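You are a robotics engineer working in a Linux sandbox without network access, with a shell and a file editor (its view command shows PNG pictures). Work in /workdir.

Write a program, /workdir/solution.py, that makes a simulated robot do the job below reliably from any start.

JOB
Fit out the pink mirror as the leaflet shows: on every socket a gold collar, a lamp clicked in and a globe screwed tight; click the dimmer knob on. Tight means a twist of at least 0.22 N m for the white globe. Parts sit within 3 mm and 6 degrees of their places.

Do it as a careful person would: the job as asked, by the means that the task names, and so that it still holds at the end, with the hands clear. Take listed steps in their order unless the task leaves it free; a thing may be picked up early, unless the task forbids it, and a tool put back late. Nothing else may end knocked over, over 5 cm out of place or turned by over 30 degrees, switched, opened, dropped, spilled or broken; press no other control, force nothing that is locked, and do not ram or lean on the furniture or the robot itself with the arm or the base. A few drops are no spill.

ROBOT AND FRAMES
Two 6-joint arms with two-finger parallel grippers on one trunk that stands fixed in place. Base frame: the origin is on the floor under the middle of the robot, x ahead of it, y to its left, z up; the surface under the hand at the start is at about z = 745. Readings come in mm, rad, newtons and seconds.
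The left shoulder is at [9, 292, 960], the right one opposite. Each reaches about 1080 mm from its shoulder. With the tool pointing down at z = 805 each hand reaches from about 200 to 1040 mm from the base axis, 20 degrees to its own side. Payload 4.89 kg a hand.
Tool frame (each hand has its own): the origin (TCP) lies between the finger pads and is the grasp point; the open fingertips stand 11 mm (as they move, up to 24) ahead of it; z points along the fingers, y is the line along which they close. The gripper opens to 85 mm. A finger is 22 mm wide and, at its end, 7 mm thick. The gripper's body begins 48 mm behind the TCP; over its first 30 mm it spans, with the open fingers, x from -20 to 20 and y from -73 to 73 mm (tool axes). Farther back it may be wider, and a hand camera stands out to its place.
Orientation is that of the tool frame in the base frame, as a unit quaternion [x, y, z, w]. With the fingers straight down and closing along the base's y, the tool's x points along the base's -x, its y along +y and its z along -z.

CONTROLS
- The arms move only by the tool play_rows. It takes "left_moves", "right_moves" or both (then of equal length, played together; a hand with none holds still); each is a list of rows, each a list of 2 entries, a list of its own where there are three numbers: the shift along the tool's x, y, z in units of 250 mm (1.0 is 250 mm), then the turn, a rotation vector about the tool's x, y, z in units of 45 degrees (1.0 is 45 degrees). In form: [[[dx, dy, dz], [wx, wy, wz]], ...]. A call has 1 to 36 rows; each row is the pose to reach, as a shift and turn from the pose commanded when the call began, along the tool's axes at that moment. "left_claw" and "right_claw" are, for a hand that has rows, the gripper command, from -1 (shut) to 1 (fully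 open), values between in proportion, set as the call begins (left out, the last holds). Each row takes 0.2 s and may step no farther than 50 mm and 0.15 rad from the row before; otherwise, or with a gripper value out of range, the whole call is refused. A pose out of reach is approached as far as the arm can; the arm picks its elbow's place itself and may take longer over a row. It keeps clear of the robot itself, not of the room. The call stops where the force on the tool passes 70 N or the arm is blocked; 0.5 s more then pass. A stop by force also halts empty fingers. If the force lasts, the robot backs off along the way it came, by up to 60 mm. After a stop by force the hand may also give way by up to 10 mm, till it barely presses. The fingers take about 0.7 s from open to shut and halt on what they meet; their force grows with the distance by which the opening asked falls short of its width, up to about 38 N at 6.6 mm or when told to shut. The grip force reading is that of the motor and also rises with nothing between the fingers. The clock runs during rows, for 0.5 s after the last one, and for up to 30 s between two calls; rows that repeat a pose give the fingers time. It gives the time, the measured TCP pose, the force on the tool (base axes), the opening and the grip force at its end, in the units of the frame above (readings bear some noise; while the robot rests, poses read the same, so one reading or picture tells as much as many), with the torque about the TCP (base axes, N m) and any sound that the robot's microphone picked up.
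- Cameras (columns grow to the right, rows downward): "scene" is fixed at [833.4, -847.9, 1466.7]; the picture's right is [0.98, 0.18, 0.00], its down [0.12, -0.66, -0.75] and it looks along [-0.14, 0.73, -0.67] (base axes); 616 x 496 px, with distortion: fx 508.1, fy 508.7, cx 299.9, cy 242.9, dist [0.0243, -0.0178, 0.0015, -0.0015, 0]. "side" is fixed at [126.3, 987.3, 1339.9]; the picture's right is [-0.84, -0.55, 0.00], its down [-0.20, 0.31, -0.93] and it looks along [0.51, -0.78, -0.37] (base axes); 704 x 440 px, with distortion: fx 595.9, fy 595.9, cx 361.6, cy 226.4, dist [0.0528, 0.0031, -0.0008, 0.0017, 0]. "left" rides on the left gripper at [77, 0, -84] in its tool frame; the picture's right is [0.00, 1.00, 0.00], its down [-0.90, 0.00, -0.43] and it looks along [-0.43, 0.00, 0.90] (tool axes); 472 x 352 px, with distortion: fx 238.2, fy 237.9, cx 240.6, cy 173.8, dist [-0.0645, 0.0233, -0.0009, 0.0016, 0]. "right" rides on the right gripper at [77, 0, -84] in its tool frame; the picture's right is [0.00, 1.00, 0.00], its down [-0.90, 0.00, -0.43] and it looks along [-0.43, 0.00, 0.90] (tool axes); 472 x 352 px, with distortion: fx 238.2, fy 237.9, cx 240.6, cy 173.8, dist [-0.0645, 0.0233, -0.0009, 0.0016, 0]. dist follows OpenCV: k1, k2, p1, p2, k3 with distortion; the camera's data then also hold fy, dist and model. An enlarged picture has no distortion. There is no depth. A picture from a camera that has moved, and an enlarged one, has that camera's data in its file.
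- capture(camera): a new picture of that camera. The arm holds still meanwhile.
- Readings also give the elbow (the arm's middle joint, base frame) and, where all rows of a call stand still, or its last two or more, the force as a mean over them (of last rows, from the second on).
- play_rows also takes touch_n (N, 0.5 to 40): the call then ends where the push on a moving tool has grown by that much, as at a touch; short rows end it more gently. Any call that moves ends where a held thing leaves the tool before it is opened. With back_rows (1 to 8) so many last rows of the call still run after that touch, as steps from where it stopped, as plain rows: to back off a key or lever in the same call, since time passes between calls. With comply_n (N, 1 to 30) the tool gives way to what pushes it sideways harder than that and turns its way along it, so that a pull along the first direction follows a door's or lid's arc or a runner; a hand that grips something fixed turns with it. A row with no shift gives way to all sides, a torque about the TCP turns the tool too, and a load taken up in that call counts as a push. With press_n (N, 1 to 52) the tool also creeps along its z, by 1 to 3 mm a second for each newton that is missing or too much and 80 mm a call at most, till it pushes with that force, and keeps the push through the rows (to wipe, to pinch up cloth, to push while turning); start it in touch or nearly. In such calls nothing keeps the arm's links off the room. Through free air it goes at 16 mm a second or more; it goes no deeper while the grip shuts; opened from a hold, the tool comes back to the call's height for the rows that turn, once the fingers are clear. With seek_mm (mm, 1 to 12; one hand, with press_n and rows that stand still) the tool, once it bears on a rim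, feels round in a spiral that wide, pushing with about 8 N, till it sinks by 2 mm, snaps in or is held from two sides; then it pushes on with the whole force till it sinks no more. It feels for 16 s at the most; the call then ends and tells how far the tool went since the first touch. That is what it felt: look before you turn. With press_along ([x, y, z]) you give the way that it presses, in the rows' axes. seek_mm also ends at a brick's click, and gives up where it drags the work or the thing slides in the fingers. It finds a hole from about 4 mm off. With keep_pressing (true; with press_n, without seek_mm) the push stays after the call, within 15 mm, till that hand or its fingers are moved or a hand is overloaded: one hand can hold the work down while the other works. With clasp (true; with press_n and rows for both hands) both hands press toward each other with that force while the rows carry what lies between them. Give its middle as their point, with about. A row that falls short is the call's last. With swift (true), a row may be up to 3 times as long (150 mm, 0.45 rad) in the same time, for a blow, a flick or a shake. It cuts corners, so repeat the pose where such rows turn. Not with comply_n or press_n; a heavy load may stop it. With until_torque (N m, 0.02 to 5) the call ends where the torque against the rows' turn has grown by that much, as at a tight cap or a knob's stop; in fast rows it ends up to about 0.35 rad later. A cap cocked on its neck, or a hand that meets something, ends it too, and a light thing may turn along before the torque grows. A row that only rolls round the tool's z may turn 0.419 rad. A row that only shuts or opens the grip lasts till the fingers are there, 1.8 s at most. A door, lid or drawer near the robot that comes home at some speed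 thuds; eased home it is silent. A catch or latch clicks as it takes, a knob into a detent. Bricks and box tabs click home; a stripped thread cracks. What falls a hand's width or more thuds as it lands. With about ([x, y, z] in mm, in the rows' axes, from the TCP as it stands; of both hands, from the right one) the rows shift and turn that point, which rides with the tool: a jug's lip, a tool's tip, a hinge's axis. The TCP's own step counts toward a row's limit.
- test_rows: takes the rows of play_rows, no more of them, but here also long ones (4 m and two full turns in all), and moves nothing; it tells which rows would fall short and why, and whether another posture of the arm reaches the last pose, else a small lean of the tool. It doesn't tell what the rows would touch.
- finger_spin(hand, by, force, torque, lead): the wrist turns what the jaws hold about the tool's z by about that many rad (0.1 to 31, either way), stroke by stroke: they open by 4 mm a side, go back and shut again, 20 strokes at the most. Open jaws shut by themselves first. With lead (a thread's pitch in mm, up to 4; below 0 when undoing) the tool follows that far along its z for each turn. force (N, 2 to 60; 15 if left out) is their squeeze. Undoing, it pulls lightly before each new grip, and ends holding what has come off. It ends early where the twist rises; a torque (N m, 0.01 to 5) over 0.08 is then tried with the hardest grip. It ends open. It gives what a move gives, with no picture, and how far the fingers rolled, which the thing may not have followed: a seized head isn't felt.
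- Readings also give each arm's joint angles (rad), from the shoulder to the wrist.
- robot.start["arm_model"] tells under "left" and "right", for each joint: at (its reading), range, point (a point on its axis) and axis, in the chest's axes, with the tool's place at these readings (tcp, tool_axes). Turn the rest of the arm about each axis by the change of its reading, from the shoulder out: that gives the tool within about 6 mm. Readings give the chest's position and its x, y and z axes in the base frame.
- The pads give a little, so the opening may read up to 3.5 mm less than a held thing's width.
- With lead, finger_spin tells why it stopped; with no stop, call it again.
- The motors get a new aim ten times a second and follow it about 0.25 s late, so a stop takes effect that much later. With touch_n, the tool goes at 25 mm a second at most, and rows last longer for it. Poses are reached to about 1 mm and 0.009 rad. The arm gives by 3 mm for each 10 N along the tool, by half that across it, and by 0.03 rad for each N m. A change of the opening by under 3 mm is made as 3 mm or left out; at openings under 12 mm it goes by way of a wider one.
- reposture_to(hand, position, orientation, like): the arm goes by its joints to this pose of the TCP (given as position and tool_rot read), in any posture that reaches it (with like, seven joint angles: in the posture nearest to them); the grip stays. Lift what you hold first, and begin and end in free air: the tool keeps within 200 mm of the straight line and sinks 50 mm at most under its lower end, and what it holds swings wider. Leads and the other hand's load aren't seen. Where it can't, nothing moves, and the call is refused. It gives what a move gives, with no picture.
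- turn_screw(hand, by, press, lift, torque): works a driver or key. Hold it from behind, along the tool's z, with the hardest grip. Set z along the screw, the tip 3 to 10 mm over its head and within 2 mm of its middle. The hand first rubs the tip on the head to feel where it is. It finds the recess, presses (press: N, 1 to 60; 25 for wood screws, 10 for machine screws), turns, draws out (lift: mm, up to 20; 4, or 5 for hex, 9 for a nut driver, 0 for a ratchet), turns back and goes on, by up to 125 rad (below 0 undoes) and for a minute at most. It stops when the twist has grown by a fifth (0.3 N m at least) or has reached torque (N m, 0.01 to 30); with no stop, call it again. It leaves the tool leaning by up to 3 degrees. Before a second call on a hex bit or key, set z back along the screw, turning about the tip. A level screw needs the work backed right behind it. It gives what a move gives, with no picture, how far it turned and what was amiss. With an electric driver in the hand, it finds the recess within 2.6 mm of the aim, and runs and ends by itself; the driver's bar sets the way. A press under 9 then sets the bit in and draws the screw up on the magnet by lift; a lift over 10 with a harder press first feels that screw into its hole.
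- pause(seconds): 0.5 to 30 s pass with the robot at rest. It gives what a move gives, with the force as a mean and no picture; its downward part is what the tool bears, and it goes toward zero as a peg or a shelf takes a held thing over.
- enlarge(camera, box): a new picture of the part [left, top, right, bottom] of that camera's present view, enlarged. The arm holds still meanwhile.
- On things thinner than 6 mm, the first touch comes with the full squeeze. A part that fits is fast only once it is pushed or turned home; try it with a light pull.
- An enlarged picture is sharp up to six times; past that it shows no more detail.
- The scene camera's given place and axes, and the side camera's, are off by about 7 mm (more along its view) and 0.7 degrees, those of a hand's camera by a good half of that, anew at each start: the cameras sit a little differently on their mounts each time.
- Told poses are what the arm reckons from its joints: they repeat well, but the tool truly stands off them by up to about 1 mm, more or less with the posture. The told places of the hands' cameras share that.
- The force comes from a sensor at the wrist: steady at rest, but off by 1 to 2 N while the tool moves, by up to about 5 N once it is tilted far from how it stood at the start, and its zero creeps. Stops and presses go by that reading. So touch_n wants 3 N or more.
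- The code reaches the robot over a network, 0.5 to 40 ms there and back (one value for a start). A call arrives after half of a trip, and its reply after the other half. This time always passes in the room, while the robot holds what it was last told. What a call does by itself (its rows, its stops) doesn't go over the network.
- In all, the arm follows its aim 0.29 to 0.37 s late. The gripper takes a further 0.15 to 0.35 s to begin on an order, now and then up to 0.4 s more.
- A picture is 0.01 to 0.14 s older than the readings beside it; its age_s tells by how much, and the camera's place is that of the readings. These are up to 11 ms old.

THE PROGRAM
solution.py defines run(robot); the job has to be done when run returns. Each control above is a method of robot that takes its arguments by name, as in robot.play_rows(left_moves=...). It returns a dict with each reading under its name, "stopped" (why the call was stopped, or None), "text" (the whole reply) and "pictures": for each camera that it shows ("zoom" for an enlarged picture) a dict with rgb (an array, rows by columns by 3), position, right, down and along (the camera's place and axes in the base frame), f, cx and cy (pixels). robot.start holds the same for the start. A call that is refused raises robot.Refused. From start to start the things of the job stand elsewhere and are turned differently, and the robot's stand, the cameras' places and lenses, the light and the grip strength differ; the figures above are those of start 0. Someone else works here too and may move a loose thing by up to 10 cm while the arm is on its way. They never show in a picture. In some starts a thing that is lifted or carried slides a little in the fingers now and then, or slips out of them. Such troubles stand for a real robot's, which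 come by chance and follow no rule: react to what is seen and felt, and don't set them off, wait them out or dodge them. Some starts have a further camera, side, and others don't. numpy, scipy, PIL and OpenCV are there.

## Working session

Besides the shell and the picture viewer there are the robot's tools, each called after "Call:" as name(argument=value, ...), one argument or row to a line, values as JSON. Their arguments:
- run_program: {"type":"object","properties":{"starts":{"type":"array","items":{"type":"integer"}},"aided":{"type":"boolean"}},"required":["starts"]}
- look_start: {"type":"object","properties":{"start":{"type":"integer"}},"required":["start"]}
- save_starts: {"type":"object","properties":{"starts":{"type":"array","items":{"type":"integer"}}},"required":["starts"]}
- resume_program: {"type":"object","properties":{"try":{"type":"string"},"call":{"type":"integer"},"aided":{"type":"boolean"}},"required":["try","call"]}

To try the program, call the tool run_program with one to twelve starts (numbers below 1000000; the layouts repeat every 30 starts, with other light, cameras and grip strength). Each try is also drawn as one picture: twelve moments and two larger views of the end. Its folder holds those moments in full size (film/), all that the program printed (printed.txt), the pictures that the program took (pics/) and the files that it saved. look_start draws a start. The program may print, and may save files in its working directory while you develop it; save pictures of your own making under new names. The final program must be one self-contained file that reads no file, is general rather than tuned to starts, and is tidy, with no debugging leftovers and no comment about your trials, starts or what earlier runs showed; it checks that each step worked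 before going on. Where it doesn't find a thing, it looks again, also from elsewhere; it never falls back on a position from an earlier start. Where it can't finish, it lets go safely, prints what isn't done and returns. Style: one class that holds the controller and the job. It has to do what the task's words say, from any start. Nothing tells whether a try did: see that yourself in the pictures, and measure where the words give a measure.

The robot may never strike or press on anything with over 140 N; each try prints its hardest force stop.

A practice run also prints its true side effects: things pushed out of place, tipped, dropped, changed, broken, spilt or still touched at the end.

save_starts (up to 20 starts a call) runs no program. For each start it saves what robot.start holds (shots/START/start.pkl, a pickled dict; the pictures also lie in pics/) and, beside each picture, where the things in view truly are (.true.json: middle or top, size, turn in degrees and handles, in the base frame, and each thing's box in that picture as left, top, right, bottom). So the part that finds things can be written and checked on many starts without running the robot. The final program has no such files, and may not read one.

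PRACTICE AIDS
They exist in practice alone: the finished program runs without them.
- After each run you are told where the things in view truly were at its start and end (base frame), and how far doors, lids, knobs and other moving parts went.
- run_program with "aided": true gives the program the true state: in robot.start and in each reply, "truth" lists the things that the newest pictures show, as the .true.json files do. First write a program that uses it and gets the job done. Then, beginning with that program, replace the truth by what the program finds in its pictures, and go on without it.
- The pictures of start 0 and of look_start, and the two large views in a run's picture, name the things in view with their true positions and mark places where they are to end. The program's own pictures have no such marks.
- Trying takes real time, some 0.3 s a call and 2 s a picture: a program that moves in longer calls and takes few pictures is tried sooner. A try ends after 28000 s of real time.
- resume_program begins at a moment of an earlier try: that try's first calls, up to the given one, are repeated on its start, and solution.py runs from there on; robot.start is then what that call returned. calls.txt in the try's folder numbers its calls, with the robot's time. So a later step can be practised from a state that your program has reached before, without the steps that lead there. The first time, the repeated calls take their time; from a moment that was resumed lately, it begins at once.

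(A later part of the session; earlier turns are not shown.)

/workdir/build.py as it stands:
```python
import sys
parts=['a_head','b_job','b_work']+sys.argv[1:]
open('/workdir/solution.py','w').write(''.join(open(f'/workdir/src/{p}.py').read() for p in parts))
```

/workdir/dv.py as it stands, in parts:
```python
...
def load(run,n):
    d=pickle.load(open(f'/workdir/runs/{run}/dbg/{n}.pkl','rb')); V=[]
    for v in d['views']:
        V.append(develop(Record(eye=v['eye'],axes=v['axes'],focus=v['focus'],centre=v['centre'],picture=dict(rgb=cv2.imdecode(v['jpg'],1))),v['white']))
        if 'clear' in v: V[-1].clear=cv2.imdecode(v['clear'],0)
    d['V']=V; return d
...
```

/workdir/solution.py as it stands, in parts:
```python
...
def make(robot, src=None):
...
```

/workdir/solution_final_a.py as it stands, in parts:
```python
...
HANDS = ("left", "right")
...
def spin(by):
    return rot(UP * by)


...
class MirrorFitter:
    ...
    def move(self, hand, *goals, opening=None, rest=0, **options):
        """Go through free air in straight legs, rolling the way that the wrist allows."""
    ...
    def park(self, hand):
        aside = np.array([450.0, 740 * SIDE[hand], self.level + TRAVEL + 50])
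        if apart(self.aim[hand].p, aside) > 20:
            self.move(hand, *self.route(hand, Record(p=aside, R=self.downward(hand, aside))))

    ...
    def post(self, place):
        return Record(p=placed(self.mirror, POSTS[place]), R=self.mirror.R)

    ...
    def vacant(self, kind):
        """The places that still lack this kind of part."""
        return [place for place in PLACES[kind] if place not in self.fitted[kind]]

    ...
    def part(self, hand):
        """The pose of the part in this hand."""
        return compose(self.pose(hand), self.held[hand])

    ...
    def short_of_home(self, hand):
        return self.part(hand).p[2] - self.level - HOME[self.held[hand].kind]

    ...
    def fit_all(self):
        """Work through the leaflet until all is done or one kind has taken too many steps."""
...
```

```bash
cd /workdir && cp solution_final_a.py solution.py; grep -E "fit_one|<lower|<click_in|press|snap" runs/056_start176/log.txt | cut -c1-210 | head -60; sed -n 14,42p src/dev.py | cut -c1-260; python3 -c "
import json,glob
f=glob.glob('shots/*/pics/*scene*.true.json')[0]; print(json.dumps(json.load(open(f)))[:500])"
```

```text
@t274 r0 fit_one lamp vacant [0, 1, 2, 3, 4, 5] known 6 ck 274.2
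  #26 t316.9 r2.8 feel<lower r n7 touch_n=5 p[783.4, -105.2, 843.4] F[0.7, -0.4, 0.6] T0.04 w13.6/36 q-0.63 row 7 (right) force on the tool changed by as much as  
  #27 t320.0 r5.0 press<click_in r n12 press_n=25 p[783.9, -104.6, 838.7] F[-3.3, -1.6, 23.7] T0.01 w13.6/36 q-0.63  ['heard: snap']
  #28 t320.8 r1.6 press<click_in r n1  p[783.9, -104.6, 838.7] F[-0.3, -0.9, 11.8] T0.02 w13.6/36 q-0.63  
@t324 r57 fit_one lamp vacant [0, 2, 3, 4, 5] known 5 ck 323.6
@t352 r84 fit_one lamp vacant [0, 2, 3, 4, 5] known 5 ck 352.0
  #68 t388.8 r2.3 feel<lower l n7 touch_n=5 p[782.2, 125.3, 848.9] F[-0.1, 0.0, 0.3] T0.01 w13.6/35 q-0.16 row 6 (left) force on the tool changed by as much as w 
  #69 t396.9 r19.4 press<click_in l n12 press_n=30 seek_mm=4 p[781.8, 124.6, 837.6] F[-3.0, 0.2, 3.1] T0.03 w13.1/36 q-0.14 row 12 (left hand): it sank and bears again, or is held from two ['the left tool went 
  #70 t397.7 r2.0 press<click_in l n1  p[781.7, 124.6, 837.6] F[0.1, 0.3, -0.2] T0.03 w13.1/35 q-0.14  
@t400 r149 fit_one lamp vacant [2, 3, 4, 5] known 4 ck 400.1
  #103 t453.5 r2.6 feel<lower l n7 touch_n=5 p[705.0, -106.1, 848.5] F[-0.1, -0.1, 1.1] T0.01 w13.1/35 q-1.14 row 6 (left) force on the tool changed by as much as w 
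  #104 t461.3 r19.1 press<click_in l n12 press_n=30 seek_mm=4 p[704.1, -104.8, 837.5] F[1.2, -0.2, 2.0] T0.02 w13.1/36 q-1.16 row 12 (left hand): it sank and bears again, or is held from two ['the left tool wen
  #105 t462.2 r2.6 press<click_in l n1  p[704.1, -104.8, 837.5] F[1.0, -0.2, 0.5] T0.0 w13.1/36 q-1.16  
@t465 r239 fit_one lamp vacant [2, 4, 5] known 3 ck 464.7
  #134 t507.8 r2.4 feel<lower r n8 touch_n=5 p[703.9, 125.7, 849.1] F[0.5, 0.0, 0.8] T0.0 w13.1/36 q0.91 row 5 (right) force on the tool changed by as much as  
  #135 t515.8 r17.4 press<click_in r n12 press_n=30 seek_mm=4 p[703.0, 126.1, 838.5] F[0.8, 0.5, 2.6] T0.0 w13.6/36 q0.90 row 12 (right hand): it sank and bears again, or is held from tw ['the right tool went s
  #136 t516.6 r2.3 press<click_in r n1  p[703.0, 126.1, 838.5] F[1.1, 0.0, 1.1] T0.01 w13.6/36 q0.90  
@t519 r317 fit_one lamp vacant [4, 5] known 2 ck 519.4
@t550 r347 fit_one lamp vacant [4, 5] known 2 ck 550.1
  #184 t601.9 r2.3 feel<lower l n7 touch_n=5 p[627.8, -104.8, 849.6] F[0.5, -0.3, 0.3] T0.01 w13.1/36 q0.93 row 4 (left) force on the tool changed by as much as w 
  #185 t616.2 r33.6 press<click_in l n12 press_n=30 seek_mm=4 p[628.9, -105.1, 837.5] F[-0.8, -0.1, 1.8] T-0.01 w13.6/36 q0.88 row 12 (left hand): it sank and bears again, or is held from two ['the left tool we
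  #186 t617.1 r3.0 press<click_in l n1  p[628.9, -105.1, 837.5] F[-1.0, -0.4, 0.2] T0.01 w13.6/36 q0.88  
@t620 r447 fit_one lamp vacant [4] known 1 ck 619.6
  #221 t675.0 r2.2 feel<lower r n7 touch_n=5 p[628.1, 125.5, 850.7] F[1.1, -0.7, 1.4] T0.01 w13.1/36 q1.41 row 4 (right) force on the tool changed by as much as  
  #222 t682.5 r17.6 press<click_in r n12 press_n=30 seek_mm=4 p[626.3, 125.4, 844.9] F[0.9, -0.8, 1.9] T0.04 w13.1/36 q1.40 row 12 (right hand): it sank and bears again, or is held from tw ['the right tool went
  #223 t683.4 r1.9 press<click_in r n1  p[626.3, 125.4, 844.9] F[0.5, -0.9, 0.8] T0.01 w13.1/36 q1.40  
  #234 t703.7 r1.8 feel<lower r n8 touch_n=5 p[628.0, 125.7, 846.0] F[0.3, -1.2, 1.0] T0.02 w13.1/35 q-1.66 row 5 (right) force on the tool changed by as much as  
  #235 t711.0 r13.8 press<click_in r n12 press_n=30 seek_mm=4 p[626.2, 123.7, 845.3] F[0.7, -0.8, 3.1] T0.05 w13.1/36 q-1.68 row 12 (right hand): it sank and bears again, or is held from tw ['the right tool wen
  #236 t711.9 r1.5 press<click_in r n1  p[626.2, 123.7, 845.3] F[0.5, -0.3, 0.8] T0.02 w13.1/36 q-1.68  
  #252 t740.1 r1.9 feel<lower r n8 touch_n=5 p[625.8, 125.8, 845.8] F[-0.4, -1.1, 0.5] T0.01 w13.1/36 q1.46 row 5 (right) force on the tool changed by as much as  
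  #253 t749.7 r15.7 press<click_in r n12 press_n=30 seek_mm=4 p[622.5, 123.6, 844.7] F[0.8, -1.3, 1.7] T0.04 w13.6/36 q1.45 row 12 (right hand): it sank and bears again, or is held from tw ['the right tool went
  #254 t750.6 r1.3 press<click_in r n1  p[622.5, 123.6, 844.8] F[0.9, -1.1, 0.1] T0.02 w13.6/36 q1.45  
@t780 r669 fit_one lamp vacant [4] known 1 ck 780.1
@t796 r680 fit_one lamp vacant [4] known 1 ck 795.9
  #308 t840.6 r1.5 feel<lower r n8 touch_n=5 p[625.5, 123.0, 848.3] F[0.4, -0.8, 0.2] T-0.02 w13.6/36 q-0.94 row 6 (right) force on the tool changed by as much as  
  #309 t847.3 r10.7 press<click_in r n12 press_n=30 seek_mm=4 p[624.0, 123.2, 841.7] F[0.9, -1.7, 0.1] T-0.01 w13.6/36 q-0.93 row 12 (right hand): it sank and bears again, or is held from tw ['the right tool we
  #310 t848.1 r1.2 press<click_in r n1  p[624.0, 123.2, 841.7] F[1.0, -2.4, -0.2] T-0.01 w13.6/36 q-0.93  
            if name not in ('enlarge', 'capture'):
                h = 'left' if 'left_moves' in kw or kw.get('hand') == 'left' else 'right'
                extra = [l for l in r['text'].split('\n') if l != r['stopped'] and not l.startswith(('t:', 'stops so far', 'left_', 'right_', 'chest', 'left joints', 'right joints'))]
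                fr = sys._getframe(1); st = []
                while fr and fr.f_code.co_name not in ('fit_one', 'run', 'work', 'g'):
                    if fr.f_code.co_name not in ('call', 'play', 'g', 'move', 'slide'): st.append(fr.f_code.co_name)
                    fr = fr.f_back
                opts = ' '.join('%s=%s' % (k.replace('left_', '').replace('right_', ''), round(v, 2) if isinstance(v, float) else v) for k, v in kw.items() if 'moves' not in k and k != 'press_along')
                LOG.write('  #%d t%.1f r%.1f %s %s n%d %s p%s F%s T%s w%s/%.0f q%.2f %s %s\n' % (s.n, s.t, time.time() - t0, '<'.join(st[:2]), h[0], len(kw.get(h + '_moves', [])), opts, r[h + '_position'], r[h + '_wrist_force'], r[h + '_torque'][2], r[h + '_wi
            return r
        return f
os.makedirs('dbg', exist_ok=True); os.makedirs('ck', exist_ok=True)
_fit = fit; SPY = []; NF = [0]
def slim(v):
    return dict(jpg=cv2.imencode('.jpg', v.picture['rgb'], [cv2.IMWRITE_JPEG_QUALITY, 97, cv2.IMWRITE_JPEG_SAMPLING_FACTOR, cv2.IMWRITE_JPEG_SAMPLING_FACTOR_444])[1], eye=v.eye, axes=v.axes, focus=v.focus, centre=v.centre, white=v.white, clear=cv2.imencode('.p
_develop = develop
def develop(view, white):
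    view.white = white; return _develop(view, white)
def fit(shape, views, p, R, reaches, *hold):
    r = _fit(shape, views, p, R, reaches, *hold); who = sys._getframe(1).f_code.co_name
    def dump(who=who):
        name = [k for k, v in dict(SHAPES, BLADED_LAMP=BLADED_LAMP, SOCKET=SOCKET, LAMP_ON_SOCKET=LAMP_ON_SOCKET, SHAFT=SHAFT, GLASS=GLASS).items() if v is shape]; name = (name + [k for k, v in UNTINTED.items() if v is shape] + ['?'])[0]
        NF[0] += 1; p0 = np.reshape(p, (-1, 3)).mean(0); R0 = np.reshape(R, (-1, 3, 3))[0]
        LOG.write('  FIT%d %s %s q%.2f d%s tilt%.1f\n' % (NF[0], who, name, r.quality, r.p - p0, np.degrees(angle(r.R[:, 2], R0[:, 2]))))
        pickle.dump(dict(who=who, name=name, views=[slim(v) for v in views], p=p, R=R, reaches=reaches, hold=hold, r=r), open('dbg/%d.pkl' % NF[0], 'wb'))
    if who == '<genexpr>': LAST[id(r)] = (r, dump)
    elif who not in ('recognise', 'resting', 'adjust_camera', 'find_mirror', 'find_leaflet'): dump()
    return r
LAST = {}
{"time_s": 0.0, "things": [{"name": "pink vanity mirror", "centre": [655.0, -40.0, 779.0], "size": [290.0, 225.0, 50.0], "yaw": -90.0, "tilt": 0, "foot_top_z": [754.0, 804.0], "box": [257, 180, 404, 305]}, {"name": "gold collar", "centre": [811.0, 337.0, 758.0], "size": [41.0, 41.0, 9.0], "yaw": 94.0, "tilt": 0, "foot_top_z": [754.0, 763.0], "box": [438, 159, 455, 171]}, {"name": "gold collar", "centre": [823.0, 239.0, 758.0], "size": [41.0, 41.0, 9.0], "yaw": -132.0, "tilt": 0, "foot_top_z": [7
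```

```bash
cd /workdir && sed -n 671,734p solution.py; sed -n 1600,1613p solution.py; cat > src/d_x.py <<'E'
def run(robot):
    j = make(robot, '048_start176')
    BIAS = {1: 6, 0: -7, 3: 8, 2: -9, 5: 0, 4: 0}; cur = [0]
    up0, inst0, lg0 = j.upright, j.install, j.let_go; j.save = lambda: None
    def upright(hand, R):
        R = up0(hand, R)
        return spin(np.radians(cur[0])) @ R if j.held[hand].kind == 'lamp' else R
    def install(hand, place):
        cur[0] = BIAS[place]; cur[1:] = [1]; print('place', place, j.post(place).p.round(), 'bias', cur[0])
        try: inst0(hand, place)
        except RuntimeError: BIAS[place] = 0; raise
        finally: cur[:] = [0]
    def let_go(hand):
        if len(cur) > 1 and j.held[hand] and j.short_of_home(hand) < 3:
            axis = j.part(hand).p
            for by in (0.1, 0.1, -0.08):
                aim = j.aim[hand]
                j.move(hand, Record(p=axis + spin(by) @ (aim.p - axis), R=spin(by) @ aim.R))
                print(' twist', by, j.now[hand + '_torque'], j.now[hand + '_wrist_force'], 'pop' in j.now['text'])
        lg0(hand)
    j.upright, j.install, j.let_go = upright, install, let_go
    j.unfinished = lambda: ['lamp'] if len(j.vacant('lamp')) > 1 else []
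    j.fit_all()
    for h in HANDS: j.park(h)
E
python3 build.py dev d_x
```

```text
    def play(self, hand, poses, opening=None, **options):
        """Send the tool through these poses, one row each, and return the last reply."""
        if opening is not None:
            options[hand + "_claw"] = float(np.clip(opening / 42.5 - 1, -1, 1))
        while poses:
            rows, turned, last = [], 0.0, self.aim[hand]
            for pose in poses[:36]:
                turned += np.linalg.norm(rotvec(last.R.T @ pose.R))
                if turned > 3.05:  # a row can't tell more than half a turn
                    break
                row, last = relative(self.aim[hand], pose), pose
                rows.append([(row.p / 250).tolist(), (rotvec(row.R) * 4 / np.pi).tolist()])
            reply = self.call("play_rows", **{hand + "_moves": rows}, **options)
            poses, self.aim[hand] = poses[len(rows):], last
            if reply["stopped"]:
                self.aim[hand] = self.pose(hand)
                break
        return reply

    def move(self, hand, *goals, opening=None, rest=0, **options):
        """Go through free air in straight legs, rolling the way that the wrist allows."""
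        off = relative(self.aim[hand], self.pose(hand))
        if np.linalg.norm(off.p) > 3 or np.linalg.norm(rotvec(off.R)) > 0.02:
            self.aim[hand] = self.pose(hand)
        last, wrist, poses = self.aim[hand], self.now[hand + "_joint angles"][6], []
        sense = self.arms[hand].sense
        for goal in goals:
            shift, tilt = goal.p - last.p, swing(last.R[:, 2], goal.R[:, 2])
            roll = rotvec((rot(tilt) @ last.R).T @ goal.R)[2]
            q = self.joints(hand, goal.p, goal.R)
            if q is not None:
                roll += 2 * np.pi * round((sense * (q[6] - wrist) - roll) / (2 * np.pi))
                wrist = q[6]
            turn = np.hypot(roll, np.linalg.norm(tilt))
            count = int(max(np.linalg.norm(shift) / 48, turn / 0.145)) + 1
            poses += [Record(p=last.p + shift * u, R=rot(tilt * u) @ last.R @ spin(roll * u))
                      for u in np.arange(1, count + 1) / count]
            last = goal
        reply = self.play(hand, poses + poses[-1:] * rest, opening, **options)
        if reply["stopped"]:
            raise RuntimeError(f"the {hand} hand was stopped: {reply['stopped']}")
        if np.linalg.norm(self.pose(hand).p - last.p) > 15:
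            raise RuntimeError(f"the {hand} hand fell short of its goal")

    def settle(self, hand, *goals, **options):
        """Go to a pose, then take out the error that the arm is left with if that is large."""
        self.move(hand, *goals, rest=2, **options)
        error = relative(self.pose(hand), goals[-1])
        if np.linalg.norm(error.p) > 1 or np.linalg.norm(rotvec(error.R)) > 0.015:
            self.play(hand, [compose(self.aim[hand], error)] * 2)

    def slide(self, hand, shift, step=15.0, **options):
        """Shift the tool in a straight line, in rows of at most this step."""
        count = int(np.linalg.norm(shift) / step) + 1
        poses = [shifted(self.aim[hand], shift * k / count) for k in range(1, count + 1)]
        return self.play(hand, poses, **options)

    def feel(self, hand, goal, step=5.0):
        """Take the TCP gently toward a point, and tell whether it touched something on the way."""
        return bool(self.slide(hand, goal - self.pose(hand).p, step, touch_n=5)["stopped"])

    def set_grip(self, hand, opening):
        self.play(hand, [self.aim[hand]], opening)

    def wrist_room(self, hand):
        """How far the wrist can still roll clockwise, as seen from above."""
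        return WRIST - self.arms[hand].sense * self.now[hand + "_joint angles"][6]

    def roll(self, hand, by, step, rest=0, **options):
        """Roll the tool clockwise about its own axis, following the thread."""
        count = int(abs(by) / step) + 1
        poses = [compose(self.aim[hand], Record(p=UP * PITCH * turn / (2 * np.pi), R=spin(turn)))
                 for turn in np.arange(1, count + 1) * by / count]
        return self.play(hand, poses + poses[-1:] * rest, **options)

    def wind_back(self, hand):
        self.roll(hand, self.wrist_room(hand) - 2 * WRIST, 0.415)
```

Call:
resume_program(
  try="048_start176",
  call=195,
)

```text
start 176: the program ran to its end; ended at 631 s after 207 calls; force stops 0; side effects: none; picture: runs/057_start176/film.png
truly, at the start (base frame, mm): pink vanity mirror middle [705.0, 10.0, 779.0], turned -90.0 degrees; gold collar middle [897.0, 386.0, 755.0], turned -143.0 degrees; gold collar middle [830.0, 283.0, 758.0], turned -90.0 degrees; gold collar middle [830.0, 211.0, 758.0], turned -90.0 degrees; gold collar middle [756.0, 355.0, 758.0], turned -90.0 degrees; gold collar middle [768.0, 294.0, 758.0], turned -85.0 degrees; gold collar middle [765.0, 212.0, 758.0], turned 13.0 degrees; yellow lamp capsule middle [704.0, 312.0, 761.0], turned -32.0 degrees; white globe middle [844.0, -184.0, 775.0], turned 145.0 degrees; yellow lamp capsule middle [675.0, 283.0, 774.0], turned -90.0 degrees; white globe middle [915.0, -268.0, 766.0], turned 132.0 degrees; yellow lamp capsule middle [675.0, 211.0, 774.0], turned -90.0 degrees; white globe middle [939.0, -430.0, 767.0], turned -37.0 degrees; yellow lamp capsule middle [546.0, 327.0, 752.0], turned -140.0 degrees; white globe middle [725.0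, -190.0, 781.0], turned -90.0 degrees; yellow lamp capsule middle [547.0, 106.0, 752.0], turned -168.0 degrees
truly, at the end (base frame, mm): pink vanity mirror middle [705.0, 10.0, 779.0], turned -90.0 degrees; gold collar middle [705.0, 125.0, 788.0], turned 157.0 degrees; gold collar middle [783.0, 125.0, 788.0], turned -97.0 degrees; gold collar middle [782.0, -106.0, 788.0], turned -111.0 degrees; gold collar middle [626.0, 125.0, 788.0], turned -118.0 degrees; gold collar middle [626.0, -104.0, 788.0], turned -98.0 degrees; gold collar middle [704.0, -105.0, 788.0], turned -12.0 degrees; yellow lamp capsule middle [705.0, 125.0, 814.0], turned 89.0 degrees; white globe middle [844.0, -184.0, 775.0], turned 145.0 degrees; yellow lamp capsule middle [783.0, 124.0, 814.0], turned -91.0 degrees; white globe middle [915.0, -268.0, 766.0], turned 132.0 degrees; yellow lamp capsule middle [782.0, -106.0, 814.0], turned -82.0 degrees; white globe middle [939.0, -430.0, 767.0], turned -37.0 degrees; yellow lamp capsule middle [626.0, -105.0, 814.0], turned -86.0 degrees; white globe middle [725.0, -190.0, 781.0], turned -90.0 degrees; yellow lamp capsule middle [704.0, -105.0, 814.0], turned 98.0 degrees
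resume /workdir/runs/048_start176/ck/274.2.pkl 274.2
place 1 [ 782. -105.  804.] bias 6
 twist 0.1 [-0.01, -0.04, -0.03] [-2.9, -1.2, 0.9] False
 twist 0.1 [0.02, -0.03, -0.12] [0.1, -0.4, -0.4] False
 twist -0.08 [-0.01, -0.01, -0.02] [0.2, -0.8, -0.2] False
place 0 [782. 125. 804.] bias -7
 twist 0.1 [-0.02, 0.02, -0.01] [-0.1, 0.3, -0.3] False
 twist 0.1 [-0.09, 0.08, 0.02] [0.3, -0.2, -0.2] False
 twist -0.08 [-0.07, 0.09, 0.02] [-2.6, -0.2, -0.1] False
place 3 [ 704. -105.  804.] bias 8
 twist 0.1 [0.06, -0.13, -0.05] [1.7, 0.4, -2.8] False
 twist 0.1 [0.02, 0.07, -0.12] [0.6, 0.0, -2.5] False
 twist -0.08 [-0.02, 0.05, -0.01] [1.8, -2.7, -2.2] False
place 2 [704. 125. 804.] bias -9
 twist 0.1 [0.32, 0.07, -0.02] [-0.5, -1.4, 0.1] False
 twist 0.1 [0.26, -0.01, 0.01] [-1.3, -1.8, 0.3] False
 twist -0.08 [0.29, 0.05, 0.06] [-1.4, -1.9, 0.0] False
place 5 [ 626. -105.  804.] bias 0
 twist 0.1 [0.04, -0.06, 0.0] [-0.5, 3.6, 11.8] False
 twist 0.1 [0.06, 0.04, -0.01] [-2.7, 2.8, 12.5] False
 twist -0.08 [0.03, 0.03, 0.03] [-1.0, 3.3, 11.4] False
```

```bash
cd /workdir && cp solution_final_a.py solution.py && cmp solution.py runs/053_start209/solution.py && echo restored
python3 - <<'E'
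import glob, json, numpy as np
for d in ['053_start206','053_start207','053_start198','050_start197']:
    T=[(int(l.split()[0]),float(l.split()[1]),l.split()[3]) for l in open(f'runs/{d}/calls.txt')]
    print(d, 'long play_rows (t, dur):', [(round(b[1]),round(b[1]-a[1],1)) for a,b in zip(T,T[1:]) if b[2]=='play_rows' and 250<b[1]<720 and b[1]-a[1]>6.3])
f=sorted(glob.glob('runs/053_start206/pics/*.json'))[100]; print(f, open(f).read()[:500])
E
```

```text
restored
053_start206 long play_rows (t, dur): [(296, 6.7), (351, 17.5), (390, 14.6), (533, 7.7), (638, 6.4), (688, 7.0)]
053_start207 long play_rows (t, dur): [(323, 6.3), (498, 12.7)]
053_start198 long play_rows (t, dur): [(352, 7.6), (556, 6.4), (594, 7.6)]
050_start197 long play_rows (t, dur): [(265, 6.6), (381, 6.5), (445, 6.3), (458, 6.5), (489, 7.0)]
runs/053_start206/pics/270_zoom.json {"position": [741.1, 55.8, 990.7], "right": [-0.932, 0.3623, 0.004], "down": [0.3284, 0.8401, 0.4317], "along": [0.1531, 0.4036, -0.902], "f": 1316.8, "cx": 334.1, "cy": 232.6, "age_s": 0.041}
```

```bash
cd /workdir && cmp solution.py runs/053_start209/solution.py && cmp solution.py runs/050_start185/solution.py && echo "identical to the tested file"; sed -n 1623,1658p solution.py; grep -n "^TIGHT\|TIGHT =" solution.py; grep -l Mishap runs/05[03]_start*/printed.txt | wc -l; grep -L "fitted out" runs/05[03]_start*/printed.txt | wc -l
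```

```text
identical to the tested file
    def tighten(self, hand):
        """Turn on in small steps, and tell whether the globe withstood the twist that is wanted."""
        twist = 0.0
        for _ in range(10):
            if self.wrist_room(hand) < 0:
                break
            reply = self.roll(hand, 0.1 if 0 < twist < 0.2 else 0.05, 0.04, rest=1)
            twist = reply[hand + "_torque"][2]
            if twist > TIGHT:
                return True
        return False

    def screw_tight(self, hand, place, middle):
        """Screw down a globe that sits on its socket. A light grip bounds the twist on it.

        A globe that binds before it can be down is eased back once.
        """
        squeeze, tight, eased = 5.5, False, False
        for stroke in range(9):
            if not self.regrip(hand, middle, squeeze):
                self.forget("globe", place)
                raise RuntimeError("the globe is not on its socket")
            step = 0.415 if stroke < 3 else 0.2
            binds = self.roll(hand, self.wrist_room(hand), step, until_torque=0.2)["stopped"]
            if binds and stroke < 2 and not eased:
                self.wind_back(hand)
                eased = True
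            elif binds and self.tighten(hand):
                tight = True
                break
            squeeze += 1.5 * (stroke > 2)
        self.let_go(hand)
        if not (tight and self.is_on(hand, "globe", middle)):
            raise RuntimeError("the globe is not screwed home")
        self.unsure["globe"].discard(place)

36:TIGHT = 0.35  # N m, safely over the 0.22 that is asked for
12
0
```

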